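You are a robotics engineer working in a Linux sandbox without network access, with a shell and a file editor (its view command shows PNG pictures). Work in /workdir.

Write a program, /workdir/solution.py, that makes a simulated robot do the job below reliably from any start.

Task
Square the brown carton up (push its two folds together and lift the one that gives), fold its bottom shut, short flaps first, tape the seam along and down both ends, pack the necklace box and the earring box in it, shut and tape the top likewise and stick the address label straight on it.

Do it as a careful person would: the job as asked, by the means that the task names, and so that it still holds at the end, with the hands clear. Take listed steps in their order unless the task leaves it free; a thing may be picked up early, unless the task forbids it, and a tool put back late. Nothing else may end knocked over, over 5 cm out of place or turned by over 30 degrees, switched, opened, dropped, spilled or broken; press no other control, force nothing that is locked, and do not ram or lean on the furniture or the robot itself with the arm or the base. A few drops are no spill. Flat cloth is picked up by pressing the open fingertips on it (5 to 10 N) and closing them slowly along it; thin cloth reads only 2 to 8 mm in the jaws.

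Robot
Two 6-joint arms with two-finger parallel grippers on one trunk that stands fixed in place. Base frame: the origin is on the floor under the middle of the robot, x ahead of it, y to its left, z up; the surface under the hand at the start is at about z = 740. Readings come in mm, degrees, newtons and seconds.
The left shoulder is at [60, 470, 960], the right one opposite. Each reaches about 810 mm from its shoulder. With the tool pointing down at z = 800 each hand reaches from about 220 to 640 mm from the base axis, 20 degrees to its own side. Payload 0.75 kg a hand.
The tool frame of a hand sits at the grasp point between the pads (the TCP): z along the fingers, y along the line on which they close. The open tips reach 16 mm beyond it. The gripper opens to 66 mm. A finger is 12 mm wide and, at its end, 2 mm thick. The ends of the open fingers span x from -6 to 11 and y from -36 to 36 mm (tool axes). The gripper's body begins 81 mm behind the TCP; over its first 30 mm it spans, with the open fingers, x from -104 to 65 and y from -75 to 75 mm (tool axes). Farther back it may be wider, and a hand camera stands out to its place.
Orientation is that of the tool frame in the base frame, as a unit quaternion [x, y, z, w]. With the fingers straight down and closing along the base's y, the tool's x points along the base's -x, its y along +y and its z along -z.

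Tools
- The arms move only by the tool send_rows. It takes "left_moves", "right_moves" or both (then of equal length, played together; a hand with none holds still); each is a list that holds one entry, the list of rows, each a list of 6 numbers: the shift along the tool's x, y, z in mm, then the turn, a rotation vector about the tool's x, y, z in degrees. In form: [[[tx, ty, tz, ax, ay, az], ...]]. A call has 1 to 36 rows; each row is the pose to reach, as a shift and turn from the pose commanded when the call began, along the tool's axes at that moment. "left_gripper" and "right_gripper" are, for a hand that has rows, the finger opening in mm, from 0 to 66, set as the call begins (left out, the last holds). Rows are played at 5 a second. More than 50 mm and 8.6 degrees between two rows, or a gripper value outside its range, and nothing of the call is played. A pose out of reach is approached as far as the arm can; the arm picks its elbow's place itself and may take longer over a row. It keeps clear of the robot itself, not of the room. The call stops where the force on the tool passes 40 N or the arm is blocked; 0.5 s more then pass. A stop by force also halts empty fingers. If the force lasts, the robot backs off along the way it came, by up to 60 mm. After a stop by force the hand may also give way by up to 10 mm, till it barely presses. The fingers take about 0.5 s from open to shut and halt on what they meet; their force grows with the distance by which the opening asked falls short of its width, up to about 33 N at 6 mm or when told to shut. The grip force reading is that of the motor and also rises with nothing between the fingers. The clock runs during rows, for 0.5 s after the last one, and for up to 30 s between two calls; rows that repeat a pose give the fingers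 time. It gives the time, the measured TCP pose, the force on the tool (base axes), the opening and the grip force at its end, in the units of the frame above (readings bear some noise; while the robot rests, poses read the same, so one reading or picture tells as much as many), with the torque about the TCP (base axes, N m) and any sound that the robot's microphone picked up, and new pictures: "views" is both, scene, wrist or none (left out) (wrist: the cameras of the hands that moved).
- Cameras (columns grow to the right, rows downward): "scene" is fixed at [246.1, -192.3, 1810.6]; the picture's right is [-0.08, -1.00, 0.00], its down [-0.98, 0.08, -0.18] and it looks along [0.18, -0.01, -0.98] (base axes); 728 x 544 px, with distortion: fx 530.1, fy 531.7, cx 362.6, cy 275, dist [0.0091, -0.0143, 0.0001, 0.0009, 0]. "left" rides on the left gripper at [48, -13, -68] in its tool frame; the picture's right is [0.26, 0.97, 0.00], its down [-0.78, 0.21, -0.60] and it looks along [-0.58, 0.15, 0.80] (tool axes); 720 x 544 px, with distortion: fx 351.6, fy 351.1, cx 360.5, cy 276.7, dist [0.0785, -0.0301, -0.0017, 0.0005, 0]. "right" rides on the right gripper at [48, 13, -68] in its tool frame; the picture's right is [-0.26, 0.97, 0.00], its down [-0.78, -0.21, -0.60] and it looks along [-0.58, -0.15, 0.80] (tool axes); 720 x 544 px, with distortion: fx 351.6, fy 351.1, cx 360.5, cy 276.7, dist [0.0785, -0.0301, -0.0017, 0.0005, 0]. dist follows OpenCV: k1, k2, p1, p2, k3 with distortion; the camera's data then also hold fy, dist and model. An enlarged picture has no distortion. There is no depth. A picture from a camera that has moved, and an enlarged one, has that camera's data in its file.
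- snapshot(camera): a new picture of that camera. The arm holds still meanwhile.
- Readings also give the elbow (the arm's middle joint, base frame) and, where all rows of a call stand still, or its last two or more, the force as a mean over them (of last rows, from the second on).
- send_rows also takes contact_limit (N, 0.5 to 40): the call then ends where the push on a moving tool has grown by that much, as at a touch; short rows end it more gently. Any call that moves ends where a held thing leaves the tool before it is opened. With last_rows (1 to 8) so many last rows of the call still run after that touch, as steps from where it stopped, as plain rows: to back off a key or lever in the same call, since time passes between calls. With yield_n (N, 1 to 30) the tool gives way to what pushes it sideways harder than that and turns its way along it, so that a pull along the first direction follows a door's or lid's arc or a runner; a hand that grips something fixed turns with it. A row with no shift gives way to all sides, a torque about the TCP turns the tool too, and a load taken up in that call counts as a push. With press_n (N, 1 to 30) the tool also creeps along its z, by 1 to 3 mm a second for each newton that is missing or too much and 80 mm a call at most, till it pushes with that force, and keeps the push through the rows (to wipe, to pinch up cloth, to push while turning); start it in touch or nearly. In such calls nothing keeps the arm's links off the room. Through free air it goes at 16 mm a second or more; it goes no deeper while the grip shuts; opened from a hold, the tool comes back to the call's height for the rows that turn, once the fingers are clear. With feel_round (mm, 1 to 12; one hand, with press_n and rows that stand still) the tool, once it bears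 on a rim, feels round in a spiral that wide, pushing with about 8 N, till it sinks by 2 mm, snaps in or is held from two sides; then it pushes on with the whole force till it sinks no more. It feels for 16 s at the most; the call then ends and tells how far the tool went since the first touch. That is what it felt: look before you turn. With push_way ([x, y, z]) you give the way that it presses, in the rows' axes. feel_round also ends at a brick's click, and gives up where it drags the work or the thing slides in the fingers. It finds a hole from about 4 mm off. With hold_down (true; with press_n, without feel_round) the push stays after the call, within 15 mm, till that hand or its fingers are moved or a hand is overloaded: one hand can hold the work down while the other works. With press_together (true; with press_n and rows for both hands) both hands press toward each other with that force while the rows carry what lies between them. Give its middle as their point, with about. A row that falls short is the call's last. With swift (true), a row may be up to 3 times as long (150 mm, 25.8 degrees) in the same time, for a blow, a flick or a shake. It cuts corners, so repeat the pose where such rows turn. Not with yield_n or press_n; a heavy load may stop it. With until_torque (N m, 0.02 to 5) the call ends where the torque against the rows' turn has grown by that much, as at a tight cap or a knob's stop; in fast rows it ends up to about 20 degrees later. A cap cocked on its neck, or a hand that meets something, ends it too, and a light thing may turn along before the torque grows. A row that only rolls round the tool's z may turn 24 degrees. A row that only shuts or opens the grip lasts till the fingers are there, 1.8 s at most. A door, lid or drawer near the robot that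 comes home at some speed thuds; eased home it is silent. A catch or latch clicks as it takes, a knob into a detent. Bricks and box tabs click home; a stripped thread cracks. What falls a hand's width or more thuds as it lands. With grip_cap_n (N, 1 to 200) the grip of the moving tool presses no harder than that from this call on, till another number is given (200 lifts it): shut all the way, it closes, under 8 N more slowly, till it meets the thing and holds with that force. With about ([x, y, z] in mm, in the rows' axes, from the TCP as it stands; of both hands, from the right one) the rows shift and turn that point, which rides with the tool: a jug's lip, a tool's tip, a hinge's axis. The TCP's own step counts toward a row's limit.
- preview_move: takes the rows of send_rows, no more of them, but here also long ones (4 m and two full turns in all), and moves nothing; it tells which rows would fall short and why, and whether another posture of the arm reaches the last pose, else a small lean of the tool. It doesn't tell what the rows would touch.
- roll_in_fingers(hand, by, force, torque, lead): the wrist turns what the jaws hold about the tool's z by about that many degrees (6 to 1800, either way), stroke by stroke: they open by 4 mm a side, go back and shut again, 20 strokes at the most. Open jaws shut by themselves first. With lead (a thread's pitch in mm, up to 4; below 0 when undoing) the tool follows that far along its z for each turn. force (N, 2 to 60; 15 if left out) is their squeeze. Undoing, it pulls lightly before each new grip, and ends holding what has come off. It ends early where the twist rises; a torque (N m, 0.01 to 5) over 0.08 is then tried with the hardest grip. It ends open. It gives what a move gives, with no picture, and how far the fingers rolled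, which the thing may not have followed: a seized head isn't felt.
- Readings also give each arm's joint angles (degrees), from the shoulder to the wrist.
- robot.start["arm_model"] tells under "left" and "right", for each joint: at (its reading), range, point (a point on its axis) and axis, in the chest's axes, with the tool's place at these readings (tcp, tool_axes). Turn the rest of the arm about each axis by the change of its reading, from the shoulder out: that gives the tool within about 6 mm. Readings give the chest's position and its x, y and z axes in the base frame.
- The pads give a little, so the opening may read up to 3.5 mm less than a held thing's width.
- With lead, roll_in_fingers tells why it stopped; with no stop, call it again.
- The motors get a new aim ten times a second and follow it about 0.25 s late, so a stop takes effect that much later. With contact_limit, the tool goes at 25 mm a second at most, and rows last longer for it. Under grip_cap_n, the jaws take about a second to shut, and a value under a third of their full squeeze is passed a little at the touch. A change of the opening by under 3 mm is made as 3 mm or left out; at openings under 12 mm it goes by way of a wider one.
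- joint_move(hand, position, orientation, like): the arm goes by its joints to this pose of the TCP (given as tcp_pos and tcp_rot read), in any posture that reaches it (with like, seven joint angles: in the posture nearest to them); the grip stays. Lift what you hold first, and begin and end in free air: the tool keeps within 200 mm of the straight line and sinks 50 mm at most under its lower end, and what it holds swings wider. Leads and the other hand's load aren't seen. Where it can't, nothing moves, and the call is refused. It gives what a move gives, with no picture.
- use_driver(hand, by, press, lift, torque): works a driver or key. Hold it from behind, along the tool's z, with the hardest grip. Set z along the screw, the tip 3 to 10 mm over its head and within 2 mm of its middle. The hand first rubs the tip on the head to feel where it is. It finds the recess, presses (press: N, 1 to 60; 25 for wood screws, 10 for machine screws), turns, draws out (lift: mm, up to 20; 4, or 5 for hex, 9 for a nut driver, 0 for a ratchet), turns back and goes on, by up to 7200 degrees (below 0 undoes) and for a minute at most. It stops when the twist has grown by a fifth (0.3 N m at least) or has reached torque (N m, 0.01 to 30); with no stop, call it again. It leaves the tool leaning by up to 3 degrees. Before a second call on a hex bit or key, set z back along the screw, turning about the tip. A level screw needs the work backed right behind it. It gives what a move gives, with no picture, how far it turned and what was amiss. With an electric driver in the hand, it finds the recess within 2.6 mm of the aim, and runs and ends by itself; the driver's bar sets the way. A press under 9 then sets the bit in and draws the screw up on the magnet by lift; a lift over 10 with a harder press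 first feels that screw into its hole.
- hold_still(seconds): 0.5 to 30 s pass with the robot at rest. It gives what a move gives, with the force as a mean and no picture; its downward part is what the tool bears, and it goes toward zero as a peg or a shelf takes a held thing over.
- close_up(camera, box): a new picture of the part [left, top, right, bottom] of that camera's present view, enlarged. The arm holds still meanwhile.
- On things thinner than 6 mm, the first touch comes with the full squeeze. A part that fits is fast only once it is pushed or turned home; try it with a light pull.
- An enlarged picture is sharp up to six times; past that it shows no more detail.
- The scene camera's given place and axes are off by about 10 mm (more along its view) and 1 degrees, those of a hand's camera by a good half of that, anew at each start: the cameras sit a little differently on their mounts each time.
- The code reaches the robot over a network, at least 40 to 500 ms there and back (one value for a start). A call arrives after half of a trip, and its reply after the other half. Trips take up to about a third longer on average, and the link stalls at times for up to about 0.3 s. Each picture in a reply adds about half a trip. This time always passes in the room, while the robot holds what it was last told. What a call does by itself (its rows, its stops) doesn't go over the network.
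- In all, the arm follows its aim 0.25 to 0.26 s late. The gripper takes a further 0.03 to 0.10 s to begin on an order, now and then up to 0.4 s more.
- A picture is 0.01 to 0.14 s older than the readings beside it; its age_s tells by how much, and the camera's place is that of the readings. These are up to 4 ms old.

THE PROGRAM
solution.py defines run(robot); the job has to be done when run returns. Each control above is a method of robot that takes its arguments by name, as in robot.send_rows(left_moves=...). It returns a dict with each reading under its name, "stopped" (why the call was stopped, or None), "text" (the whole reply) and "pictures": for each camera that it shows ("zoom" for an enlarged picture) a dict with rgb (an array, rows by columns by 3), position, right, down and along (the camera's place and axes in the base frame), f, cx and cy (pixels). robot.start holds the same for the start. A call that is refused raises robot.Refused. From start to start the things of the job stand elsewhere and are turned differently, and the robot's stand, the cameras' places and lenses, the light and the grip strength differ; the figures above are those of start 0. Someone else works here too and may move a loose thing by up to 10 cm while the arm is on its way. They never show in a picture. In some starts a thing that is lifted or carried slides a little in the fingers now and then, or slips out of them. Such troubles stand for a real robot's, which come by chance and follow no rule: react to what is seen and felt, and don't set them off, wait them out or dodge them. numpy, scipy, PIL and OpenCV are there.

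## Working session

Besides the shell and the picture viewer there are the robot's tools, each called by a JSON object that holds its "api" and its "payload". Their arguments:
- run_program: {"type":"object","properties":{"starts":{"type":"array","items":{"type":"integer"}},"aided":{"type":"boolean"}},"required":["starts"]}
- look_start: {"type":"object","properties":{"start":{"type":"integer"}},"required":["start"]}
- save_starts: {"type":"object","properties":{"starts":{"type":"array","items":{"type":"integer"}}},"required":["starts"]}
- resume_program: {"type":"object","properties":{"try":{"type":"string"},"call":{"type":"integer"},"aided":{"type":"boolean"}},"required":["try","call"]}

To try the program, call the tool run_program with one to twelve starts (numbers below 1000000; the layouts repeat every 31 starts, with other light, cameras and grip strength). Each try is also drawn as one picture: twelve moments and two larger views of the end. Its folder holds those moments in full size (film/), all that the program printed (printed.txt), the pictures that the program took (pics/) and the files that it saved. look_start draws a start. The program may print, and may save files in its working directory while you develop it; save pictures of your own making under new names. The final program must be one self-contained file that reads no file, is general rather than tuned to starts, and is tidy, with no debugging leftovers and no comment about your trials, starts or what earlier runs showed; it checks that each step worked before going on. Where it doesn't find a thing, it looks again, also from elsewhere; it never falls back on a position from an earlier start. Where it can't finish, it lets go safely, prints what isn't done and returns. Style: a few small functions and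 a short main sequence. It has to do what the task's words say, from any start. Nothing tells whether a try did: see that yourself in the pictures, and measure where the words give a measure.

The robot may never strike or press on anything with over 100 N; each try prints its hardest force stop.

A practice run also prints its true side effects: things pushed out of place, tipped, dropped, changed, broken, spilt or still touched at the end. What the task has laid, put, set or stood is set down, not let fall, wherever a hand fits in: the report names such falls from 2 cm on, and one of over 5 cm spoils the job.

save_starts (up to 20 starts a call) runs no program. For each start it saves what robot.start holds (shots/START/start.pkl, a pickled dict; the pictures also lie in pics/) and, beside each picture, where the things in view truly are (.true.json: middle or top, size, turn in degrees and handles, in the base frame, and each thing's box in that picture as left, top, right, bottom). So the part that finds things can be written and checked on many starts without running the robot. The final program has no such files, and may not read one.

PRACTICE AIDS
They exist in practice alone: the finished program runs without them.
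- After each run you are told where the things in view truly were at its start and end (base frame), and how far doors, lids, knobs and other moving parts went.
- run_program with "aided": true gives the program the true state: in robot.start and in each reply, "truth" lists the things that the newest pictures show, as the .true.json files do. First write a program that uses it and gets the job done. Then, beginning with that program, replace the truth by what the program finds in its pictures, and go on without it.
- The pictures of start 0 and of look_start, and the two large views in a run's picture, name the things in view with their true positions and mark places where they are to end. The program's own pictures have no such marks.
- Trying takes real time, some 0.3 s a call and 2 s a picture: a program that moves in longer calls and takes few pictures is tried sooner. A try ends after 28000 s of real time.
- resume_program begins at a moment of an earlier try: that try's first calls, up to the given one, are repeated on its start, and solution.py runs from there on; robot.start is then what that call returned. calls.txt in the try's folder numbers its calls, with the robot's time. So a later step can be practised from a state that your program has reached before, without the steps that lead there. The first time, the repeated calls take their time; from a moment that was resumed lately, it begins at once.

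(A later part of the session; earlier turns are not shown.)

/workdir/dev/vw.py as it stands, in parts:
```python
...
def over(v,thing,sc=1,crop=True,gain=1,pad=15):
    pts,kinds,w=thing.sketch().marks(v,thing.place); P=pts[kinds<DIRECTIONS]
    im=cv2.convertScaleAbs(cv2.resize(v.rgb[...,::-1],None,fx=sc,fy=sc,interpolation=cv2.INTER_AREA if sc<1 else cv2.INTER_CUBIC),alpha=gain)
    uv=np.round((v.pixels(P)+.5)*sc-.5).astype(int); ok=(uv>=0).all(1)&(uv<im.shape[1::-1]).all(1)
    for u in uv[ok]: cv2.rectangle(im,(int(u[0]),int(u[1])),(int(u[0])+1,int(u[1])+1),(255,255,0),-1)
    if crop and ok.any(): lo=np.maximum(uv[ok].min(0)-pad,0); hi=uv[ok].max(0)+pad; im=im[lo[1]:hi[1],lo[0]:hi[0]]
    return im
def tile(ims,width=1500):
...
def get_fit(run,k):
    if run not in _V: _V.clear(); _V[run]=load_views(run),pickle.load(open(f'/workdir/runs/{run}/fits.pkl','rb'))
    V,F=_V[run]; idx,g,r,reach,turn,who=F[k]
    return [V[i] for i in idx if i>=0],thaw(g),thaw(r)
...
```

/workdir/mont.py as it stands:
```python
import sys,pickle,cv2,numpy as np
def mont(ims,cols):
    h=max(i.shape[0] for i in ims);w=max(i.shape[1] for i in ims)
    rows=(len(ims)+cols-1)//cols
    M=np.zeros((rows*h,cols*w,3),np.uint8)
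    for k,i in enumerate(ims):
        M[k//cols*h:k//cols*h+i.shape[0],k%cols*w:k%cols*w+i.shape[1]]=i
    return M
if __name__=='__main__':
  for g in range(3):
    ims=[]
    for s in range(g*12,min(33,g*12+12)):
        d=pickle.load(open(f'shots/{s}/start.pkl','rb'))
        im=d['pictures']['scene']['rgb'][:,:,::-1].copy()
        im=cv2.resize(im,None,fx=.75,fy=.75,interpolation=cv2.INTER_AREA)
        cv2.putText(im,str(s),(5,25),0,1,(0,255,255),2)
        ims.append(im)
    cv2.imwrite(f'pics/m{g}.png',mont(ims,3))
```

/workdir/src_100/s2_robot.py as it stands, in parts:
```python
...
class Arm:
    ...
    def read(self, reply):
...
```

```bash
cd /workdir; cat src/s6_things.py; cat dev/vw.py; cat src/dv_run.py
```

```text
# ---------------------------------------------------------------- the things of the job

LONG, WIDE, TALL, FLAP, CARD = 210, 150, 101, 75, 3.5
TOP, END = (TALL + CARD) / 2, LONG / 2 + CARD
SHORT_FLAPS, LONG_FLAPS = (0, 2), (1, 3)
ROLLER = np.array([141.5, -48.5, 0])


class Thing(Box):
    """Something with a level x axis. Its parts, as boxes, and its look are given in its own frame."""
    weight, middle, fair_fit = 0, (0, 0, 0), .33

    @property
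    def place(self):
        return np.r_[self.centre[:2], self.yaw]

    def placed(self, place, lift=0):
        return self.but(centre=np.r_[place[:2], self.centre[2] + lift], R=rz(place[2] - self.yaw) @ self.R)

    def boxes(self):
        return [part.moved(self.centre, self.R) for part in self.parts()]

    def sketch(self, *focus):
        home = self.placed((0, 0, 0))
        return self.look(*focus).moved(home.centre, home.R)

    def shaped(self, evidences):
        """The same, in the shape that fits the views best."""
        return self

    def variants(self):
        """The ways that it may lie after a mishap."""
        return [self]


class Item(Thing):
    """A small box to be packed, with its x along its length."""

    def __init__(self, name, size, colour):
        super().__init__((0, 0, TABLE + size[2] / 2), np.eye(3), size)
        self.name, self.colour = name, colour

    def parts(self):
        return [span(-self.half, self.half)]

    def look(self):
        a, b, c = self.half - [5, 5, 0]
        lines = box_lines(self.parts()[0]) + rectangle(-a, a, -b, b, c)
        sides = span(-self.half * [1, 1, .5], self.half * [1, 1, .5]).skin(14)
        sides = sides[(np.abs(sides) > self.half - .1).sum(1) == 1]
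        return Sketch(self.parts(), lines, [(area(-a, a, -b, b, c), self.colour, .6), (sides, self.colour, .4)], 4)

    def variants(self):
        a, b, c = sorted(2 * self.half, reverse=True)
        return [Item(self.name, size, self.colour).placed(self.place) for size in ((a, b, c), (a, c, b))]


class Label(Thing):
    name = 'label'

    def __init__(self, centre, R):
        super().__init__(centre, R, (90, 60, 0))

    def parts(self):
        return [span(-self.half, self.half)]

    def look(self):
        return Sketch([], rectangle(-45, 45, -30, 30, 0), [(area(-42, 42, -27, 27, 0), 'white', .5)], 4)


class Feeder(Thing):
    """The label feeder, with its origin in the middle of the label and its x from the label's free end inward."""
    name = 'label feeder'

    def __init__(self):
        super().__init__((0, 0, TABLE + 75), np.eye(3), (190, 120, 0))

    def parts(self):
        """Its body, and a margin round the label's free end, which a touch would pull off."""
        return [span((-21, -60, -75), (97, 60, 0)), span((-45, -30, -4), (-21, 30, 0)).grown(8)]

    def look(self):
        body = span((-12, -60, -75), (97, 60, -1))
        rim = np.vstack([area(0, 90, y, y + 16, 0) for y in (-54, 38)] + [area(54, 90, -30, 30, 0)])
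        return Sketch([body], box_lines(body) + rectangle(-45, 45, -30, 30, 0) * 2,
                      [(area(-10, 40, -25, 25, 0), 'white', .2), (rim, 'white', -.2)], 4)


class Gun(Thing):
    """The tape gun on its side, with its x from the handle to the roller."""
    name, weight, middle = 'tape gun', 4.5, (10, 0, 0)

    def __init__(self):
        super().__init__((0, 0, TABLE + 29), np.eye(3), (307, 125, 58))

    @property
    def upside_down(self):
        return self.R[2, 2] < -.9

    def parts(self):
        return [span((-153, -30, -17), (-27, -6, 17)), span((-14, -44, -29), (92, 61, 29)), span((90, -60, -29), (153, -20, 29))]

    def look(self):
        handle = span((-153, -30, -15), (-27, -6, 15))
        roll = [Box((39, 8.8, 1), rz(turn), (90, 52, 48)) for turn in (0, 60, 120)]
        rims = [(39, 8.8, 25, 52.5), (39, 8.8, -23, 52.5), (39, 8.8, 25, 36), (*ROLLER[:2], 25, 12, 12), (*ROLLER[:2], -25, 12, 12)]
        faces = [(-90 + x, -18 + 12 * cos(a), 15 * sin(a)) for x in range(-55, 56, 10) for a in (0, 90, 180, 270)]
        plate = [(x, y, -28) for x, y in ((-36, -32), (98, -43), (141, -53), (147, -43), (70, 26), (-36, 22))]
        sketch = Sketch([handle, span((-36, -36, -28), (76, 22, -26))] + roll,
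                        box_lines(handle) + ring(plate) + [line for rim in rims for line in ring(circle(*rim))],
                        [(np.array(faces), 'red', .3), (np.vstack([circle(39, 8.8, z, 26) for z in (25, -23)]), 'red', .3)], 4)
        return sketch.moved(Z * 2, ry(4)) if self.upside_down else sketch

    def variants(self):
        return [Gun().but(R=rx(roll)).placed(self.place) for roll in (0, 180)]


class Carton(Thing):
    """x runs along the seam and z out of the end that is in work. Sides 0 and 2 are the short walls, at +x and -x.

    shear is the angle between the walls; upper and lower are the flaps' angles at +z and -z, 0 when open, 90 when shut.
    """
    name = 'carton'

    def __init__(self):
        super().__init__((0, 0, 0), rx(90), (LONG, WIDE, TALL + 2 * FLAP))
        self.upper, self.lower, self.shear = (0, 0, 0, 0), (0, 0, 0, 0), 2

    @property
    def lying(self):
        return abs(self.R[2, 1]) > .7

    @property
    def shut(self):
        return min(self.upper[1::2]) > 75

    @property
    def fair_fit(self):
        """Flat, its creases hardly show."""
        return .25 if self.shear < 20 else .33

    def folded(self, sides, angle):
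        return self.but(upper=tuple(angle if side in sides else old for side, old in enumerate(self.upper)))

    def turned_over(self):
        return self.but(R=rz(self.yaw), upper=(0,) * 4, lower=(90,) * 4).resting()

    def variants(self):
        if self.lower[0]:
            return [self, self.but(upper=(50,) * 4)]
        lying, standing = (self.but(R=rz(self.yaw) @ rx(roll)).resting() for roll in (90, 0))
        if min(self.upper) > 70:
            return [standing, self.but(R=rz(self.yaw) @ rx(-90)).resting(), self.turned_over(), lying, standing.folded(LONG_FLAPS, 30)]
        if self.lying:
            return [lying.but(shear=shear).resting() for shear in (2, 25, 50, 75, 95)] + [standing.but(shear=90)]
        return [standing, standing.but(upper=(50,) * 4), lying]

    def resting(self):
        """The same, on the table."""
        lowest = min(box.centre[2] - np.abs(box.R[2]) @ box.half for box in self.boxes())
        return self.placed(self.place, TABLE - lowest)

    def wall(self, side):
        """A wall's middle, its axes with x outward, and its width, in the carton's frame."""
        short, lean = side in SHORT_FLAPS, self.shear - 90
        axes = rz(90 * side + lean * short)
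        inner = rz(90 * side) @ X * LONG / 2 if short else rz(90 * side + lean) @ X * WIDE / 2
        return inner + axes[:, 0] * CARD / 2, axes, WIDE if short else LONG

    def flap(self, side, angle, end=1):
        """A flap's hinge and its axes, x outward and z toward its free edge, in the carton's frame."""
        middle, axes, _ = self.wall(side)
        return middle + Z * end * (TALL / 2 - CARD * (side in SHORT_FLAPS)), axes @ rx(90 - 90 * end) @ ry(-angle)

    def on_flap(self, side, angle, out, along, up):
        hinge, axes = self.flap(side, angle)
        return self.at(*hinge + axes @ [out, along, up])

    def plate(self, side, angle, end=1):
        hinge, axes = self.flap(side, angle, end)
        return Box(hinge + axes[:, 2] * FLAP / 2, axes, (CARD, self.wall(side)[2] - 6, FLAP))

    def parts(self):
        walls = [Box(*self.wall(side)[:2], (CARD, self.wall(side)[2], TALL - 2 * CARD * (side in SHORT_FLAPS))) for side in range(4)]
        return walls + [self.plate(side, angle, end) for end, angles in ((1, self.upper), (-1, self.lower))
                        for side, angle in enumerate(angles) if angle is not None]

    def look(self, side=None):
        """The whole carton, or one of its upper flaps."""
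        parts = self.parts()
        shown = parts if side is None else [self.plate(side, self.upper[side])]
        spots, rim = np.array(list(itertools.product((-1, 1), (-.6, .6), (-.5, .5)))), np.linspace((0, -1, 1), (0, 1, 1), 20)
        return Sketch(parts, [line for box in shown for line in box_lines(box)],
                      [(np.vstack([box.spots(spots) for box in shown]), 'brown', .25),
                       (np.vstack([box.spots(rim) for box in shown[-8:]]), 'ribbed', .25 if side is None else .6)], 7)

    def racked(self, shear):
        """The same at another shear. Lying, its highest wall stays over where it was."""
        shift = self.R[:, 0] * WIDE / 2 * (cos(self.shear) - cos(shear)) * self.lying
        return self.moved(shift, np.eye(3)).but(shear=shear).resting()

    def shaped(self, evidences):
        shears = np.minimum(self.shear + np.arange(-12, 13, 2), 135) if self.lying else np.arange(81, 99, 1.5)
        cartons = [self.racked(shear) for shear in np.unique(np.where(shears < 20, 2, shears))]
        rows = [scan(evidences, each.sketch(), each.place, (6, 6), 0, 1.5, 1)[0] for each in cartons]
        carton, row = max(zip(cartons, rows), key=lambda pair: pair[1][3])
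        carton = carton.placed(row[:3])
        for side in () if self.lying else LONG_FLAPS if self.shut else range(4):
            def worth(angle):
                sketch = carton.folded([side], angle).sketch(side)
                said = sum(agreement(evidence, sketch, carton.place)[0][0] for evidence in evidences)
                return said / sketch.weights.sum() - .14 * ramp(abs(angle - self.upper[side]), 3, 14)

            angles = np.clip(self.upper[side] + np.arange(-48, 49, 3), -45, 130 if side in SHORT_FLAPS else 92)
            carton = carton.folded([side], max(set(angles), key=worth))
        return carton


def score(evidences, thing):
    sketch = thing.sketch()
    sums = [agreement(evidence, sketch, thing.place) for evidence in evidences]
    return sum(total[0] for total, _ in sums) / sum(weight for _, weight in sums)


def fit(evidences, guess, reach, turn):
    """The thing near the guess, in place and shape, that fits the views best."""
    rough = guess.placed(locate(evidences, guess.sketch(), guess.place, reach, turn))
    thing = rough.shaped(evidences)
    if thing is rough:
        return thing
    again = thing.placed(locate(evidences, thing.sketch(), thing.place, 25, 4))
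    if norm(again.place[:2] - thing.place[:2]) > 3:
        again = again.but(upper=guess.upper).shaped(evidences)
        again = again.placed(locate(evidences, again.sketch(), again.place, 5, 3))
    return again


import sys,glob,pickle,cv2
sys.path.insert(0,'/workdir')
from mont import mont
import re,json
for f in sorted(glob.glob('/workdir/src/s[0-9]_*.py')): exec(compile(open(f).read(),f,'exec'))
np.set_printoptions(precision=1, suppress=True, linewidth=200)
def load_views(run):
    d=glob.glob(f'/workdir/runs/{run}')[0]; L=pickle.load(open(d+'/views.pkl','rb'))
    fs=sorted(glob.glob(d+'/pics/*.png'),key=lambda f:int(f.split('/')[-1].split('_')[0]))
    fs=[f for f in fs if not f.split('/')[-1].startswith('000')][-len(L):] if len(L) else []
    out=[]
    for f,s in zip(fs,L):
        v=View.__new__(View); vars(v).update(s); v.file=f; v.rgb=np.ascontiguousarray(cv2.imread(f)[...,::-1]); out.append(v)
        j=json.load(open(f[:-4]+'.json')) if not hasattr(v,'lens') else None
        if j is None: v.K=np.array([[v.focal[0],0,v.middle[0]],[0,v.focal[1],v.middle[1]],Z])
        else: v.lens=np.array(j.get('dist',np.zeros(5)),float)
        v.rgb=cv2.undistort(v.rgb,v.K,v.lens)
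        assert f.endswith(('zoom' if v.zoom else v.camera)+'.png'),(f,v.camera)
    return out
def draw(v,lines=(),dots=None,sc=1,gain=1,text=None,col=(255,255,0)):
    im=cv2.convertScaleAbs(cv2.resize(v.rgb[...,::-1],None,fx=sc,fy=sc,interpolation=cv2.INTER_AREA if sc<1 else cv2.INTER_CUBIC),alpha=gain)
    for L in lines:
        uv=(v.pixels(np.array(L,float))+.5)*sc-.5
        if np.abs(uv).max()<5e3: cv2.polylines(im,[np.round(uv*8).astype(np.int32)],False,col,1,cv2.LINE_AA,3)
    if dots is not None:
        for u in np.round((v.pixels(dots)+.5)*sc-.5).astype(int): cv2.circle(im,tuple(int(x) for x in u),1,col,-1)
    if text is not None: cv2.putText(im,str(text),(4,16),0,.55,(0,255,255),2)
    return im
def save(ims,cols): cv2.imwrite('/workdir/pics/a.png',mont(ims,cols))
def all_truth(views):
    T={}
    for v in views: T.update(v.truth)
    return T
def over(v,thing,sc=1,crop=True,gain=1,pad=15):
    pts,kinds,w=thing.sketch().marks(v,thing.place); P=pts[kinds<DIRECTIONS]
    im=cv2.convertScaleAbs(cv2.resize(v.rgb[...,::-1],None,fx=sc,fy=sc,interpolation=cv2.INTER_AREA if sc<1 else cv2.INTER_CUBIC),alpha=gain)
    uv=np.round((v.pixels(P)+.5)*sc-.5).astype(int); ok=(uv>=0).all(1)&(uv<im.shape[1::-1]).all(1)
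    for u in uv[ok]: cv2.rectangle(im,(int(u[0]),int(u[1])),(int(u[0])+1,int(u[1])+1),(255,255,0),-1)
    if crop and ok.any(): lo=np.maximum(uv[ok].min(0)-pad,0); hi=uv[ok].max(0)+pad; im=im[lo[1]:hi[1],lo[0]:hi[0]]
    return im
def tile(ims,width=1500):
    rows=[[]]
    for im in ims:
        if sum(i.shape[1]+4 for i in rows[-1])+im.shape[1]>width and rows[-1]: rows.append([])
        rows[-1].append(im)
    out=np.zeros((sum(max(i.shape[0] for i in r)+4 for r in rows),max(sum(i.shape[1]+4 for i in r) for r in rows),3),np.uint8); y=0
    for r in rows:
        x=0
        for i in r: out[y:y+i.shape[0],x:x+i.shape[1]]=i; x+=i.shape[1]+4
        y+=max(i.shape[0] for i in r)+4
    cv2.imwrite('/workdir/pics/a.png',out)
def thaw(o):
    if isinstance(o, dict) and '__c' in o:
        c = globals()[o['__c']]; n = c.__new__(c); vars(n).update(thaw(o['v'])); return n
    if isinstance(o, dict): return {k: thaw(v) for k, v in o.items()}
    if isinstance(o, list): return [thaw(v) for v in o]
    return o
_V={}
def get_fit(run,k):
    if run not in _V: _V.clear(); _V[run]=load_views(run),pickle.load(open(f'/workdir/runs/{run}/fits.pkl','rb'))
    V,F=_V[run]; idx,g,r,reach,turn,who=F[k]
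    return [V[i] for i in idx if i>=0],thaw(g),thaw(r)
def show_fit(run,ks,sc=.7,thing=None,width=1500):
    ims=[]
    for k in ks:
        vs,g,r=get_fit(run,k); ims+=[over(v,thing or r,sc,gain=1.2) for v in vs]
    tile(ims,width)
# ---- DEV RUNNER
import sys
def freeze(o):
    if isinstance(o, (Box, Arm, View)): return {'__c': type(o).__name__, 'v': {k: freeze(v) for k, v in vars(o).items() if k != 'rgb'}}
    if isinstance(o, dict): return {k: freeze(v) for k, v in o.items()}
    if isinstance(o, list): return [freeze(v) for v in o]
    return copy.deepcopy(o)
def thaw(o):
    if isinstance(o, dict) and '__c' in o:
        c = globals()[o['__c']]; n = c.__new__(c); vars(n).update(thaw(o['v'])); return n
    if isinstance(o, dict): return {k: thaw(v) for k, v in o.items()}
    if isinstance(o, list): return [thaw(v) for v in o]
    return o
CPS = {}
def checkpoint(job, name):
    log = job.bot.robot
    CPS[log.n] = (log.step, name, freeze({k: v for k, v in vars(job).items() if k != 'bot'}), freeze({k: v for k, v in vars(job.bot).items() if k not in ('robot', 'left', 'right')}))
def restore(job, run, call):
    cps = pickle.load(open(f'/workdir/runs/{run}/cps.pkl', 'rb')); step, name, j, b = cps[max(k for k in cps if k <= call)]
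    vars(job).update(thaw(j)); vars(job.bot).update(thaw(b)); job.bot.left, job.bot.right = job.bot.arms.values()
    log = job.bot.robot; log.n = call
    r = log.start if 'left_tcp_pos' in log.start else log.hold_still(seconds=.5)
    job.bot.at_rest = True
    for a in job.bot.arms.values():
        if not hasattr(a, 'footing'): a.footing = np.zeros(5)
        a.read(r)
    if call not in cps:
        for h in SIDE: job.bot.jump(h)
    return step
TNAME = {'label': 'address label', 'label feeder': 'address label', 'tape gun': 'red tape gun', 'carton': 'brown carton'}
def versus(thing, T):
    t = T.get(TNAME.get(thing.name, thing.name))
    if thing.name != 'carton':
        if t is None: return 'no truth'
        d = thing.place-np.r_[t['centre'][:2], t['yaw']+90*(thing.name != 'tape gun')]; d[2] = wrap(d[2], 180)
        return f'err {d}' + (f" tilt {t['tilt']}" if t['tilt'] else '')
    walls = [thing.at(*thing.wall(s)[0]) for s in range(4)]
    ds = [min((walls[s]-T[n]['centre'] for s in ss), key=norm) for n, ss in (('brown carton', (1, 3)), ('back wall', (1, 3)), ('left wall', (0, 2)), ('right wall', (0, 2))) if n in T]
    up = ['-']*4
    for n, f in T.items():
        if n.endswith('flap'):
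            s, e = min(((s, e) for s in range(4) for e in (1, -1)), key=lambda k: norm(thing.at(*thing.flap(k[0], 0, k[1])[0])-f['pivot']))
            if e == 1: up[s] = round(f['now'])
    return (f"err {np.mean(ds, 0) if ds else ''} yaw {wrap(thing.yaw-t['yaw'], 180) if t else 99:.1f} tilt {t and t['tilt']} shear {thing.shear}/{T.get('left wall', {}).get('now')}"
            f" flaps {[a if a is None else round(a) for a in thing.upper]}/{up}").replace("'", '')
def callers(skip=2):
    f = sys._getframe(skip); out = []
    while f and f.f_code.co_name != 'run':
        if f.f_code.co_name not in ('<lambda>', 'planner', '<listcomp>', 'wrapped', 'until', 'attempt'): out.append(f.f_code.co_name)
        f = f.f_back
    return out
LOG = []
def note(log, *words): LOG.append(f'{log.n} {log.t:.0f}s '+' '.join(str(w) for w in words))
_judge, _measure, _plan, _best_fit = judge, Job.measure, Plan.__init__, best_fit
FITS = []; MOVED = {}
def judge(evidences, sketch, place):
    global JUDGED; JUDGED = _judge(evidences, sketch, place); return JUDGED
def best_fit(evidences, guesses, reach, turn):
    r = _best_fit(evidences, guesses, reach, turn); FITS.append(([e.view.index for e in evidences], freeze(list(guesses)), freeze(r), reach, turn, callers())); return r
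def _logged_measure(self, *guesses):
    log = self.bot.robot; first = len(log.views)
    try: return _measure(self, *guesses)
    finally:
        T = {}
        for v in log.views[first:]: T.update(v['truth'])
        th = thaw(FITS[-1][2])
        note(log, f'  F{len(FITS)-1}', '<'.join(callers()[:2]), th.name[:6], th.place.round(), 'q%.2f s%.1f' % JUDGED, ''.join(v['camera'][0] for v in log.views[first:]), versus(th, T))
        for o in self.things.values():
            t = T.get(TNAME.get(o.name, o.name))
            if t and o.name not in ('carton', 'label feeder', th.name) and norm(o.centre[:2]-t['centre'][:2]) > 18 and MOVED.get(o.name) != t['centre']:
                MOVED[o.name] = t['centre']; note(log, '  MOVED', o.name, o.place, t['centre'], t['yaw'], t['tilt'])
Job.measure = _logged_measure
def _logged_plan(self, *a, **k):
    _plan(self, *a, **k)
    note(THE_LOG, '    plan', next(c for c in callers() if c not in ('engage', 'push_plan', 'fold_plan')), self.hand[0], round(self.score), str(tuple(np.round(x).astype(int).tolist() for x in self.key if not isinstance(x, Box))).replace(' ', ''))
Plan.__init__ = _logged_plan
def wrapped(name):
    f = globals()[name]
    def wrapped(job, *a, **k):
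        checkpoint(job, name); note(job.bot.robot, name.upper(), *[x for x in a if isinstance(x, (int, str))]); return f(job, *a, **k)
    wrapped.__name__ = name; globals()[name] = wrapped
for _n in 'drag_flat square_up stand_up carry slide_shut turn_over fold_short_flaps crimp spread_long_flaps shut_long_flaps hold_flaps drag_gun flip_gun pick_item set_item_down tape_far_half tape_near_half put_gun_down bare_ends peel_label lay_label press_label recover'.split(): wrapped(_n)
_roll = roll
def roll(job, *s, **k):
    r = _roll(job, *s, **k)
    if any(len(x) > 4 for x in s): note(job.bot.robot, '    roll', s[-1][:2], 'rips', r, 'e', job.carton.R.T@(job.bot.right.pose[0]-job.bot.right.aim[0]), 'op', job.bot.right.opening)
    return r
_seat = see_gun_seat
def see_gun_seat(job):
    log = job.bot.robot; arm = job.bot.right
    try: _seat(job)
    finally:
        t = log.truth.get('red tape gun'); g = arm.held.moved(*arm.pose); d = arm.held.seen_from(GUN_HELD.centre, GUN_HELD.R)
        note(log, '  seat', d.centre, 'turn %.1f' % heading(d.R[[0, 2], 0]), 'q%.2f s%.1f' % JUDGED, t and f"err in gun {g.R.T@(g.centre-t['centre'])} truth {t['yaw']} {t['tilt']} {t['foot_top_z']}")
        FITS[-1] = (FITS[-1][0], freeze([GUN_HELD.moved(*arm.pose)]), freeze(g), 0, 0, ['seat']); LOG[-1] += f' F{len(FITS)-1}'
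_taped, _packed, _attempt, _settle = is_taped, find_item, attempt, Bot.settle
def is_taped(carton, views, middle, along):
    r = _taped(carton, views, middle, along); note(THE_LOG, '    taped', middle, r, 'view', views[-1].index); return r
def find_item(job, item):
    _packed(job, item); log = job.bot.robot; t = log.truth.get(item.name)
    note(log, '    packed', item.name, item.name in job.packed, t and (job.carton.R.T@(t['centre']-job.carton.centre), round(wrap(t['yaw']+90-job.carton.yaw, 180)), t['tilt']))
def settle(self, hand, *a):
    _settle(self, hand, *a); arm = self.arms[hand]
    if isinstance(arm.held, Label):
        l = arm.held.moved(*arm.pose); THE_JOB.look_at(l); t = self.robot.truth.get('address label')
        note(self.robot, '    label at', l.centre, round(l.yaw), 'view', len(self.robot.views)-1, t and (t['centre'], t['yaw'], t['tilt'], t['foot_top_z']))
Bot.settle = settle
def loud(f):
    def wrapped(job):
        try: return f(job)
        except Exception as e:
            log = job.bot.robot; where = [f'{x.name}:{x.lineno}' for x in traceback.extract_tb(e.__traceback__) if x.name not in ('wrapped', '<lambda>', 'until')]
            note(log, 'TROUBLE', repr(e), where); print(f'  call {log.n}', [w.split(':')[0] for w in where][-4:])
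            if not isinstance(e, Trouble): traceback.print_exc()
            for cam in ('scene', 'left', 'right'): job.bot.view(cam)
            note(log, '  views', len(log.views)-3, {k: (t['centre'], t['yaw'], t['tilt']) for k, t in getattr(log, 'last', {}).items() if k in ('red tape gun', 'necklace box', 'earring box', 'brown carton')})
            raise
    return wrapped
recover = loud(recover)
def run(robot):
    global THE_LOG, THE_JOB
    log = THE_LOG = Log(robot); job = THE_JOB = Job(log); first = restore(job, *RESUME) if RESUME else 0; t0 = time.time()
    try:
        for log.step in range(first, LAST):
            what, step = STEPS[log.step]; log.tag = what; checkpoint(job, what); note(log, '==', log.step, what)
            attempt(job, loud(step), 1+RECOVER)
            if log.step == 0: note(log, 'edges', job.front, job.left_edge)
        checkpoint(job, 'end'); print('ALL STEPS RAN')
    except Exception as e:
        print('FAILED', log.step, what, repr(e))
    finally:
        import resource
        print('calls', log.n, 'robot s', round(log.t), 'real s', round(time.time()-t0), 'cpu', round(time.process_time()), 'MB', resource.getrusage(0).ru_maxrss//1024)
        dump_views(log); pickle.dump(CPS, open('cps.pkl', 'wb')); pickle.dump(FITS, open('fits.pkl', 'wb')); open('log.txt', 'w').write('\n'.join(LOG)+'\n')
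```

```bash
cd /workdir; for r in runs/100_*; do echo $r; grep " seat " $r/log.txt | cut -c1-190; done
```

```text
runs/100_start0
361 750s   seat [ 6.6  0.2 10.5] turn 4.2 q0.59 s0.8 err in gun [ 4.9 -0.1 -6. ] truth 43.0 85 [957.0, 1268.0] F36
384 803s   seat [ 0.1  0.2 12.1] turn 6.2 q0.71 s1.6 err in gun [-4.3  7.3 -4.8] truth -39.0 89 [949.0, 1265.0] F38
676 1440s   seat [0. 0. 0.] turn -0.0 q0.62 s0.5 err in gun [ -8.1  -0.2 -12.6] truth 47.0 88 [875.0, 1185.0] F69
681 1449s   seat [11.  -0.1  7.7] turn 2.4 q0.60 s1.2 err in gun [ 1.9  0.1 -5.2] truth 126.0 88 [892.0, 1195.0] F70
704 1505s   seat [ 7.3 -0.1 10.6] turn 4.4 q0.71 s1.4 err in gun [-3.4  6.  -4.6] truth -34.0 89 [878.0, 1194.0] F72
runs/100_start1
442 861s   seat [0. 0. 0.] turn -0.0 q0.71 s0.3 err in gun [-3.2  1.  -2.3] truth 43.0 87 [955.0, 1265.0] F47
449 871s   seat [ 2.8 -0.2  8.8] turn 4.4 q0.64 s1.1 err in gun [0.4 1.3 6.1] truth 128.0 88 [968.0, 1272.0] F48
471 924s   seat [ 6.6 -0.3  7.4] turn 2.3 q0.78 s1.3 err in gun [-3.4  4.9  5.8] truth -100.0 93 [948.0, 1262.0] F50
938 1785s   seat [0. 0. 0.] turn -0.0 q0.60 s0.4 err in gun [-1.   1.6 -3.8] truth 41.0 86 [882.0, 1193.0] F110
942 1792s   seat [ 3.6  0.1 10.5] turn 6.4 q0.58 s1.1 err in gun [3.4 1.7 6.9] truth 124.0 87 [894.0, 1198.0] F111
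964 1845s   seat [ 3.2  0.3 12.7] turn 5.8 q0.67 s1.3 err in gun [-5.4  7.6  5.6] truth -58.0 90 [878.0, 1192.0] F113
runs/100_start11
310 609s   seat [-1.9 -0.1  7.5] turn 3.5 q0.62 s1.3 err in gun [-3.8  4.2 -4.8] truth 52.0 87 [954.0, 1265.0] F30
332 657s   seat [ 3.5 -0.1 12.1] turn 5.0 q0.62 s2.2 err in gun [-0.2 12.9 -3.2] truth -43.0 89 [952.0, 1269.0] F32
622 1234s   seat [-2.7  0.2  6.8] turn 2.6 q0.61 s1.3 err in gun [-3.5  4.9 -5.5] truth 50.0 87 [887.0, 1197.0] F64
645 1283s   seat [ 2.6  0.1 10.5] turn 4.3 q0.68 s2.2 err in gun [-0.7 12.2 -4.6] truth -26.0 88 [875.0, 1192.0] F66
runs/100_start12
381 732s   seat [0. 0. 0.] turn -0.0 q0.54 s0.5 err in gun [ -6.6  -1.9 -11.4] truth 42.0 85 [950.0, 1261.0] F40
386 739s   seat [ 6.1 -0.1  8.2] turn 5.1 q0.65 s1.2 err in gun [-2.8 -2.6 -2.5] truth 123.0 87 [966.0, 1269.0] F41
407 789s   seat [ 6.1 -0.4 11.5] turn 6.3 q0.70 s1.3 err in gun [-2.4  3.3 -2.8] truth -44.0 90 [952.0, 1265.0] F43
699 1354s   seat [0. 0. 0.] turn -0.0 q0.66 s0.4 err in gun [-6.9 -1.7 -9.3] truth 45.0 86 [879.0, 1189.0] F75
705 1363s   seat [6.9 0.4 7.1] turn 3.4 q0.53 s1.2 err in gun [-3.  -0.9 -1.8] truth 126.0 88 [893.0, 1196.0] F76
728 1416s   seat [ 6.5  0.6 10.1] turn 5.7 q0.67 s1.3 err in gun [-2.5  3.8 -2. ] truth -13.0 88 [882.0, 1196.0] F78
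runs/100_start16
332 672s   seat [0. 0. 0.] turn -0.0 q0.55 s0.4 err in gun [-4.3  1.3 -6.6] truth 34.0 85 [952.0, 1264.0] F33
339 682s   seat [ 0.2 -0.4  8.9] turn 5.3 q0.79 s1.1 err in gun [-5.1  1.5  2.5] truth 123.0 86 [964.0, 1270.0] F34
361 735s   seat [ 5.2 -0.1 11.9] turn 7.4 q0.66 s1.4 err in gun [-1.   4.8  2.1] truth -26.0 89 [953.0, 1267.0] F36
642 1340s   seat [0. 0. 0.] turn -0.0 q0.58 s0.4 err in gun [-4.9  1.7 -6.3] truth 31.0 85 [877.0, 1189.0] F67
647 1348s   seat [ 0.6 -0.   8. ] turn 5.3 q0.71 s1.2 err in gun [-4.5  1.9  2.2] truth 122.0 86 [891.0, 1197.0] F68
670 1403s   seat [ 2.6 -0.2 12.7] turn 7.2 q0.71 s1.2 err in gun [-4.5  4.7  3.5] truth -26.0 89 [877.0, 1191.0] F70
runs/100_start17
337 676s   seat [ 0.5  0.  11.3] turn 4.7 q0.52 s1.2 err in gun [-2.3  7.8 -4.2] truth 44.0 86 [953.0, 1264.0] F33
360 727s   seat [ 2.8 -0.2 14.2] turn 6.0 q0.64 s2.1 err in gun [-1.8 15.4 -3.2] truth -35.0 89 [953.0, 1270.0] F35
644 1324s   seat [13.5  0.1  8.4] turn 3.0 q0.64 s1.1 err in gun [ 5.2  8.4 -6. ] truth 40.0 86 [877.0, 1187.0] F66
667 1376s   seat [10.2  0.1 11.7] turn 4.6 q0.71 s1.9 err in gun [-1.3 13.1 -4.1] truth -30.0 89 [877.0, 1190.0] F68
runs/100_start19
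344 646s   seat [ 3.9 -0.1  3. ] turn -5.5 q0.42 s1.1 err in gun [-2.4 -0.7  1.7] truth 40.0 86 [951.0, 1262.0] F34
441 861s   seat [9.2 0.3 2.3] turn -6.1 q0.46 s1.1 err in gun [-1.6 -0.6  2.2] truth 39.0 87 [947.0, 1257.0] F44
563 1120s   seat [ 20.1   0.  -12.1] turn -7.4 q0.49 s0.9 err in gun [ 7.  -1.3  6.5] truth 47.0 85 [943.0, 1255.0] F56
683 1378s   seat [13.4  0.   7. ] turn 4.5 q0.44 s1.3 err in gun [ 9.1 -1.3  3.3] truth 48.0 86 [952.0, 1263.0] F68
706 1428s   seat [ 3.   0.1 13.7] turn 3.4 q0.50 s2.3 err in gun [-3.3  3.8  9.2] truth -50.0 90 [955.0, 1267.0] F70
996 2003s   seat [ 2.8 -0.4  8.8] turn -0.7 q0.53 s1.0 err in gun [-0.1  0.3  3.3] truth 34.0 84 [881.0, 1193.0] F101
1115 2253s   seat [-5.  -0.1  4.2] turn -2.0 q0.60 s0.9 err in gun [-7.4 -0.9  3.7] truth 39.0 87 [881.0, 1191.0] F111
1208 2454s   seat [12.9  0.1  7.3] turn -1.7 q0.55 s1.0 err in gun [ 9.5 -0.9  5.4] truth 47.0 86 [880.0, 1191.0] F119
1230 2503s   seat [11.7  0.4  1.9] turn 3.9 q0.45 s2.1 err in gun [3.1 1.8 2.6] truth 24.0 86 [879.0, 1192.0] F121
runs/100_start21
337 816s   seat [-0.7 -0.3  4.3] turn 3.3 q0.69 s1.2 err in gun [-2.6 -3.3  1. ] truth 45.0 87 [956.0, 1266.0] F33
359 874s   seat [ 2.8 -0.   8.3] turn 4.7 q0.70 s2.1 err in gun [-2.5 -0.4  0.8] truth 2.0 89 [951.0, 1261.0] F35
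694 1670s   seat [-6.2  0.2  3.6] turn 3.2 q0.55 s1.0 err in gun [-4.8 -2.1  1.4] truth 44.0 87 [885.0, 1195.0] F73
716 1728s   seat [-3.   0.2  8.8] turn 4.0 q0.66 s1.8 err in gun [-3.5 -0.2  3.5] truth 2.0 89 [880.0, 1190.0] F75
runs/100_start24
313 662s   seat [ 3.8  1.  11.9] turn 8.8 q0.69 s0.9 err in gun [-3.2 -0.6 -8.4] truth 41.0 85 [950.0, 1261.0] F30
335 713s   seat [ 2.4  1.2 15.5] turn 8.2 q0.65 s1.7 err in gun [-4.1  6.1 -8.3] truth -79.0 92 [950.0, 1266.0] F32
456 976s   seat [-0.3 -0.5  9.4] turn 8.3 q0.74 s0.9 err in gun [-3.4 -1.9 -8.2] truth 44.0 85 [955.0, 1266.0] F44
479 1029s   seat [ 0.3 -0.2 12.9] turn 6.7 q0.68 s1.6 err in gun [-3.9  4.7 -7.7] truth -85.0 93 [952.0, 1268.0] F46
774 1654s   seat [0. 0. 0.] turn -0.0 q0.61 s0.7 err in gun [ -0.7  -2.5 -13.3] truth 49.0 87 [882.0, 1193.0] F77
781 1664s   seat [5.1 0.3 6.8] turn 4.3 q0.63 s1.2 err in gun [ 2.2 -1.1 -6.9] truth 125.0 88 [896.0, 1198.0] F78
802 1718s   seat [-1.6  0.2  9.2] turn 6.1 q0.71 s1.6 err in gun [-4.8  4.5 -7.7] truth -32.0 89 [879.0, 1194.0] F80
runs/100_start27
316 631s   seat [2.2 0.1 5.7] turn 4.3 q0.71 s1.1 err in gun [-0.9  0.3 -1.8] truth 40.0 86 [957.0, 1268.0] F31
339 682s   seat [ 4.5 -0.3  9.7] turn 3.8 q0.63 s2.1 err in gun [-0.7  2.   0.1] truth -65.0 90 [953.0, 1264.0] F33
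627 1284s   seat [13.7 -0.2  7.9] turn 3.8 q0.60 s1.3 err in gun [10.9 -0.6 -0.2] truth 36.0 86 [883.0, 1194.0] F64
650 1336s   seat [ 5.8 -0.2  9. ] turn 5.8 q0.69 s2.0 err in gun [0.8 1.8 0. ] truth -9.0 89 [884.0, 1195.0] F66
runs/100_start5
350 789s   seat [10.8 -0.3  7.5] turn 3.3 q0.70 s1.2 err in gun [ 7.5 -0.6 -0.6] truth 39.0 87 [953.0, 1263.0] F35
373 844s   seat [ 3.2 -0.5  9.4] turn 6.3 q0.69 s2.0 err in gun [-1.9  4.2 -1.7] truth -28.0 89 [955.0, 1269.0] F37
666 1510s   seat [9.6 0.1 6. ] turn 3.9 q0.67 s1.1 err in gun [ 7.2 -0.3 -0.7] truth 39.0 86 [883.0, 1194.0] F68
689 1566s   seat [ 2.2 -0.   8.3] turn 7.3 q0.67 s1.9 err in gun [-2.2  4.6 -1.4] truth -30.0 89 [880.0, 1194.0] F70
runs/100_start9
350 791s   seat [-2.9 -0.2  8. ] turn 6.5 q0.73 s1.2 err in gun [-4.9 -0.   1.2] truth 39.0 85 [954.0, 1266.0] F35
372 846s   seat [ 3.4 -0.  11.1] turn 6.6 q0.72 s2.1 err in gun [-3.7  5.9  0.9] truth -48.0 90 [953.0, 1266.0] F37
664 1527s   seat [-4.   0.2  3.1] turn 4.2 q0.70 s1.2 err in gun [-2.3 -0.8  0.2] truth 46.0 87 [886.0, 1197.0] F68
686 1582s   seat [0.6 0.4 6.8] turn 6.5 q0.69 s2.0 err in gun [ 0.1  2.3 -0. ] truth 4.0 89 [880.0, 1190.0] F70
```

```bash
cd /workdir; cat src/s8_a_carton.py | sed -n 1,330p
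```

```text
# ---------------------------------------------------------------- where to work

SWINGS = (-12, 0, 12, 24)


def clearance(things, room):
    return gaps(skin([box for thing in things for box in thing.boxes()], 40), room).min()


def elbow_room(hand, pose, opening, room, touching=False):
    """How far a hand in the pose keeps from the room, less what it lacks in reach and in its joints' play."""
    return max((min(30, clearances(hand, q, opening, room, None, touching).min()) - lack(q[2], 30)
                - 3 * lack(min(joint_margin(q), q[4] - 10), 12) for q in postures(hand, *pose[:2])[:1]), default=-99)


def blend(thing, place, shares=(0, .33, .66, 1), lift=0):
    """The thing on its way to a place."""
    step = np.r_[place[:2] - thing.place[:2], wrap(place[2] - thing.yaw)]
    return [thing.placed(thing.place + step * share, lift) for share in shares]


def near(thing, place, within, turn):
    return norm(thing.place[:2] - place[:2]) < within and abs(wrap(thing.yaw - place[2])) < turn


def cheapest(cost, ideal, weights, *ranges):
    """The place (x, y, yaw) from the ranges with the least sum of its cost and its weighted distance from the ideal."""
    places = np.array(list(itertools.product(*ranges)), float)
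    distances, best = np.abs(places - ideal) @ weights, (np.inf, None)
    for k in np.argsort(distances):
        if distances[k] < best[0]:
            best = min(best, (distances[k] + cost(places[k]), k))
    return places[best[1]]


def choose_places(job):
    """Places for squaring the carton, for folding and taping it, for turning it over and for raising the tape gun."""
    flat, gun = job.carton, job.things['tape gun']
    job.gun_rest = gun.placed((job.front + 250, job.left_edge - 925, 0))
    stays = job.things['label feeder'].boxes() + job.gun_rest.boxes() + [job.leaflet]
    erect = flat.but(shear=90, R=np.eye(3)).resting()
    turns = somersault(erect.folded(range(4), 90), erect.place)

    def squaring(place):
        carton = flat.placed(place)
        left = min(3 * lack(min(elbow_room('left', anchor(carton, swing, 18, 0, up), 0, stays + [PLATFORM]) for up in (0, 50)), 12)
                   + 2 * overstretch('left', anchor(carton, swing, 0, 0), 52) for swing in SWINGS[:3])
        return (left + 3 * lack(elbow_room('right', notch(carton, 2, 12), 66, stays), 12) + 4 * lack(clearance([carton, sheared(carton, 135)], stays), 20)
                + 2 * lack(anchor(carton, 0, 0, 0)[0][0], job.front + 30) + 2 * lack(place[0], job.front + 100)
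                + 2 * lack(720, norm(carton.at(-150, 0, 100)[:2] - shoulder('left')[:2])))

    def working(place):
        return 3 * lack(clearance([erect.placed(place)], stays), 40) + 3 * lack(place[0], job.front + 70)

    def packing(place):
        return working(place) + 4 * lack(622, norm(place[:2] - shoulder('left')[:2]))

    def turning(place):
        steps = [step.placed(place) for step in turns[::2]]
        hands = [elbow_room(hand, spindle(step, hand, 1, 0, 20), 66 * (hand == 'right'), stays) for hand in SIDE for step in steps[::5]]
        return 3 * lack(clearance(steps, stays), 25) + 3 * lack(min(hands), 10) + 3 * lack(place[0], job.front + 55)

    def raising(place):
        return 4 * lack(clearance([gun.placed(place)], [job.leaflet]), 25) + lack(place[0], job.front + 150)

    job.squaring_place = cheapest(squaring, (465, -200, -90), (.4, .1, .6), range(405, 501, 15), range(-360, -60, 10), range(-100, -59, 10))
    if near(flat, np.array([462, -220, -88]), 150, 13) and 425 < flat.place[0] < 500 and squaring(flat.place) < 10:
        job.squaring_place = flat.place
    job.bottom_place = cheapest(working, (395, -85, -50), (1, .7, 4), range(355, 446, 10), range(-145, -20, 10), (-58, -50))
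    job.top_place = cheapest(packing, (395, -40, -50), (1, .7, 4), range(345, 446, 10), range(-100, 0, 10), (-58, -50))
    job.turning_place = cheapest(turning, (410, -90, -86), (1, .3, 3), range(365, 456, 15), range(-210, -20, 15), (-86, -78))
    job.raising_place = cheapest(raising, (470, -460, 32), (1, 1, 1), range(410, 531, 15), range(-520, -440, 20), [32])
    square, turned = flat.placed(job.squaring_place), [step.placed(job.turning_place) for step in turns]
    hands = [('left', anchor(square, 6, 10, 0), 0), ('right', notch(square, 2, 12), 66),
             ('left', spindle(turned[-1], 'left', 1, 0, 20), 0), ('right', spindle(turned[-1], 'right', 1, 0, 20), 66)]
    cartons = blend(flat, job.squaring_place)[1:] + [sheared(square, 135)] + turned
    boxes = [box for hand, pose, opening in hands for q in postures(hand, *pose[:2])[:1] for box in arm_boxes(hand, q, opening)]
    job.keep_out = ([box.grown(15) for box in boxes + [box for carton in cartons for box in carton.boxes()]]
                    + [erect.placed(place).grown(45) for place in (job.bottom_place, job.top_place, job.turning_place)])


# ---------------------------------------------------------------- the two small boxes

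def item_grip(item, height=0, lean=16):
    return item.at(-4, 0, item.half[2] - 1 + height), item.R @ aimed(0, 90 - lean)


def pick_item(job, name, leans=(16,)):
    """Take a box by its long sides. Close to the label the hand tilts away, and the box follows as the fingers shut."""
    bot = job.bot

    def gripped(item, turn, tilt):
        return item.but(centre=item.centre + Z * abs(tilt) / 5, R=item.R @ rz(turn) @ rx(tilt))

    def best(item, *tilts):
        options = {(turn, tilt, lean): [item_grip(gripped(item, turn, tilt), height, lean) for height in (70, 28, 0)]
                   for turn in (0, 180) for tilt in tilts for lean in leans}
        return Plan('left', options, 66, job.room(name), cost=lambda _, tilt, lean: (lean + abs(tilt)) / 2)

    def planner(item):
        with suppress(NoWay):
            upright = best(item, 0)
            if clearances('left', upright.joints[-1], 66, job.things['label feeder'].boxes()).min() > 2:
                return [upright]
        return [best(item, 0, 15, -15)]

    item, plan = engage(job, name, planner)
    bot.go('left', plan.poses[1])
    bot.settle('left')
    if not near(job.measure(item), item.place, 10, 6):
        raise Lost(f'the {name} has moved')
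    bot.go('left', plan.poses[2], speed=8)
    bot.grip('left', 0, 12)
    if abs(bot.left.opening + 1 - 2 * item.half[1]) > 5:
        raise Trouble(f'the {name} is not between the fingers')
    del job.things[name]
    bot.left.held = gripped(item, *plan.key[:2]).seen_from(*bot.left.pose)
    rise(bot, ['left'], 70)
    if bot.left.opening < 15:
        raise Dropped(f'the {name} has slid out of the fingers')


def holding(held, thing, height=0):
    """Tool pose that brings what is held to where the thing is, or above it."""
    R = thing.R @ held.R.T
    return thing.centre + Z * height - R @ held.centre, R


def set_item_down(job):
    """Stand the box that the left hand holds on a free part of the table."""
    bot, held = job.bot, job.bot.left.held
    item = held.but(centre=Z * (TABLE + held.half[2]), R=np.eye(3))
    room = job.room()
    things = [box for thing in job.things.values() for box in thing.boxes()]

    def cost(place):
        there = item.placed(place)
        corners = there.skin()
        tight = (lack(clearance([there], job.keep_out), 5) + lack(clearance([there, item.placed(place, 60)], things), 25)
                 + lack(corners[:, 0].min(), job.front - 8) + lack(job.left_edge + 15, corners[:, 1].max()))
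        return 4 * tight + 2 * lack(min(elbow_room('left', pose, 66, room, True) for pose in (item_grip(there), holding(held, there))), 8)

    item = item.placed(cheapest(cost, (job.front + 110, job.left_edge - 50, -45), (.05, .05, .02),
                                range(job.front + 20, 660, 20), range(0, job.left_edge, 15), (45, 0, -45, -90, -135)))
    plan = Plan('left', {(): [holding(held, item, height) for height in (70, 20, 0)]}, 50, room)
    travel(bot, 'left', plan.joints[0], room)
    bot.go('left', plan.poses[1])
    bot.settle('left')
    bot.go('left', plan.poses[2], speed=5)
    bot.grip('left', 66)
    bot.left.held = None
    if not near(leave(job, ['left'], item), item.place, 25, 20):
        raise Lost(f'the {item.name} does not stand where it was set')


def clear_the_way(job):
    """Move the tape gun and the small boxes aside if they lie where the carton or the hands will need room."""
    if clearance([job.things['tape gun']], job.keep_out) < 0:
        bring_gun(job, job.gun_rest.place)
    job.gun_rest = job.things['tape gun']
    for name in sorted((item.name for item in ITEMS), key=lambda name: -job.things[name].centre[1]):
        if clearance([job.things[name]], job.keep_out) < -4:
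            pick_item(job, name, (16, 32, 45))
            set_item_down(job)


def pack_item(job, name, side):
    """Lay a box in the carton beside the seam. It goes in tilted, so that the gripper clears the flaps."""
    bot = job.bot
    pick_item(job, name)
    held = bot.left.held

    def inside(carton):
        height = 2 * CARD + 1 + held.half[1] * sin(16) + held.half[2] * cos(16)
        return held.but(centre=carton.at(0, side * 29, height - TOP), R=carton.R @ rx(side * 16))

    def planner(carton):
        p, R = holding(held, inside(carton))
        poses = [(p + Z * 185, R @ ry(-14))] + [(p + Z * height, R) for height in (120, 40, 0)]
        return [Plan('left', {(): poses}, 50, job.room())]

    carton, plan = engage(job, 'carton', planner)
    bot.go('left', plan.poses[1])
    bot.settle('left')
    bot.go('left', *plan.poses[2:], speed=8)
    bot.grip('left', 60)
    bot.left.held = None
    p, R = plan.poses[-1]
    bot.go('left', (p - R[:, 2] * 15, R), plan.poses[2], plan.poses[0], speed=10)
    job.withdraw()
    find_item(job, held.placed(job.measure(carton).place))
    if name not in job.packed:
        raise Lost(f'the {name} is not in the carton')


def shows_on_floor(job, colour):
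    """Whether a fair patch of the colour is seen inside the carton."""
    carton = job.carton
    floor = carton.centre + area(-90, 90, -60, 60, 2 * CARD + 30 - TOP, 4) @ carton.R.T
    for view in (evidence.view for evidence in job.look_at(carton)):
        points = floor[in_sight(view.eye[0], floor, carton.boxes())]
        if len(points) and (view.sample(points[None], colour_maps(view.rgb)[colour]) > .8).sum() * 16 > 700:
            return True
    return False


def find_item(job, item):
    """See whether a box lies in the carton, or else where."""
    open_top = job.carton.lower[0]
    if not (open_top and shows_on_floor(job, item.colour)):
        inside = job.find(item).seen_from(job.carton.centre, job.carton.R).centre
        if not open_top or (np.abs(inside) > job.carton.half).any():
            return
    job.packed.add(item.name)
    job.things.pop(item.name, None)


# ---------------------------------------------------------------- squaring the carton and standing it up

def drag_flat(job, share=1):
    """Slide the flat carton to its place under two pressing fingertips, or as far as they reach."""
    bot, force = job.bot, 7

    def press(carton, hand, x, z, dip, roll, height=0, force=0):
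        point = np.r_[carton.at(x, 0, z)[:2], TABLE + 10 + height]
        return tip_at(point, aimed(heading(job.carton.at(x, 0, z) - shoulder(hand)), dip, roll), Z * force)

    def way(carton):
        return blend(carton, job.squaring_place, np.linspace(0, share, 4))

    def planner(carton):
        return [Plan(hand, {key: [press(carton, hand, *key, 40)] + [press(step, hand, *key) for step in way(carton)]
                            for key in itertools.product(xs, (-30, 30, -100, 100), (90, 75, 60, 50, 42), (0, 90, -90))},
                     0, job.room('carton'), cost=lambda x, z, dip, roll: (90 - dip) * (.3 if roll else .5) + abs(z) / 10)
                for hand, xs in (('left', (-150, -90, -50)), ('right', (150, 110)))]

    try:
        carton, *plans = engage(job, 'carton', planner)
    except NoWay:
        if share < .4:
            raise
        return drag_flat(job, share * .55)
    steps = way(carton)
    for part, *bearing in ((steps[:1], 2, 0), (steps[:1], 0, force), (steps[1:], 0, force), (steps[-1:], 0, 0)):
        bot.follow({plan.hand: [press(step, plan.hand, *plan.key, *bearing) for step in part] for plan in plans},
                   speed=7, turn=3)
    return leave(job, SIDE, steps[-1], height=50)


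def fold_frame(carton):
    """Middle of the lowest wall of a lying carton, on the table, and the way along it."""
    along = carton.R[:, 0]
    return np.r_[carton.centre[:2], TABLE] - along * WIDE / 2 * cos(carton.shear) + carton.R[:, 2] * 30, along


def sheared(carton, shear):
    """A lying carton at another shear, with its lowest wall where it was."""
    return carton.moved(carton.R[:, 0] * WIDE / 2 * (cos(shear) - cos(carton.shear)), np.eye(3)).but(shear=shear).resting()


def anchor(carton, swing, gap, force, height=0):
    """Left fingertips against the lower left fold. While they push, they also bear on the table."""
    origin, along = fold_frame(carton)
    way = rz(swing) @ along
    return tip_at(origin - along * (LONG / 2 + 1 + gap) + Z * (height + 1), frame(way - Z, way), Z * 4 * (force > 0) - along * force)


def notch(carton, angle, gap=0, push=0, down=0):
    """Right hand, open, with the tip of its outer finger in the right fold, which has come round by the angle."""
    origin, along = fold_frame(carton)
    outward = along * cos(angle) + Z * sin(angle)
    point = origin + along * (LONG / 2 + gap) + Z * CARD + outward * WIDE
    return tip_at(point, frame(-along * sin(27) - Z * cos(27), -along), along * push + outward * down, -33)


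def lift_fold(bot, left, right, angles, speed, most=16):
    pushes = np.interp(angles, (15, 40, 90), (most, 7, 3))
    bot.follow({'left': [left(0, max(push, 7)) for push in pushes],
                'right': [right(angle, 0, push) for angle, push in zip(angles, pushes)]}, speed=speed)


def opens(bot, left, right, first, push):
    """Push the folds together and lift the right one a little. If they don't come nearer as they should, go back."""
    bot.follow({'left': [left(14, 0, 8), left(9, .1)], 'right': [right(first, gap) for gap in (22, 6)]}, speed=6)
    bot.settle('right', .7)
    bot.follow({'left': [left(0, 4)], 'right': [right(first, 0, 1)]}, speed=3)
    bot.left.stand()
    if first > 2:
        return True
    lift_fold(bot, left, right, (2, 5, 10, 15), 4, push)
    lift_fold(bot, left, right, (22, 31), 8, push)
    if abs(norm(bot.left.pose[0] - bot.right.pose[0]) - norm(bot.left.aim[0] - bot.right.aim[0])) < 7:
        return True
    lift_fold(bot, left, right, (22, 15, 7), 8, push)
    bot.follow({'left': [left(20, 0, 8)], 'right': [right(7, 25)]}, speed=6)
    return False


def square_up(job):
    """Push the folds together and lift the right one round, well past square, since the card springs back."""
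    bot = job.bot

    def planner(carton):
        first, room = max(2, carton.shear - 5), job.room('carton')
        lefts = {(swing,): [anchor(carton, swing, 20, 0, 50), anchor(carton, swing, 9, 0)] for swing in SWINGS}
        rights = [shifted(notch(carton, first, 15), Z * 50)] + [notch(carton, angle, 15) for angle in (first, 45, 90, 140)]
        return [Plan('left', lefts, 0, room, cost=lambda swing: abs(swing) / 4 + overstretch('left', anchor(carton, swing, 0, 0), 52)),
                Plan('right', {(): rights}, 66, room)]

    def left(*how):
        return shifted(anchor(carton, *plan.key, *how), Z * bot.left.felt)

    def right(*how, height=0):
        return shifted(notch(carton, *how), Z * (bot.right.felt + height))

    carton, plan, _ = engage(job, 'carton', planner)
    first = max(2, carton.shear - 5)
    if first == 2:
        bot.feel_table('left', anchor(carton, *plan.key, 14, 0))
        bot.feel_table('right', shifted(notch(carton, 2, 15), Z * -7.8))
    if not any(opens(bot, left, partial(right, height=height), first, push) for height, push in ((0, 16), (-1.5, 18), (1.5, 20), (-3, 20))):
        raise Trouble('the carton does not open')
    lift_fold(bot, left, right, [angle for angle in range(40, 90, 10) if angle > first] + [90], 10)
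    bot.go('right', right(93, 0, 0, 12))
    bot.wait(6)
    bot.go('left', left(15, 0, 10), left(25, 0, 60), left(80, 0, 130))
    bot.go('right', *(right(angle, 0, 0, 8) for angle in range(100, 141, 10)), speed=8)
    bot.wait(5)
    bot.go('right', *(right(angle, 0, 0, (angle - 90) / 10) for angle in (130, 120, 110)), speed=8)
    bot.go('right', right(110, height=30), speed=8)
```

```bash
cd /workdir; cat > /tmp/a.py <<'E'
exec(open('dev/vw.py').read())
ims=[]
for run,k in (('100_start19',34),('100_start19',68),('100_start27',31)):
    vs,g,r=get_fit(run,k)
    for v in vs:
        ims.append(over(v,r,.62,crop=False,gain=1.3))
tile(ims,1500)
E
python3 /tmp/a.py
```

```text
(no output)
```

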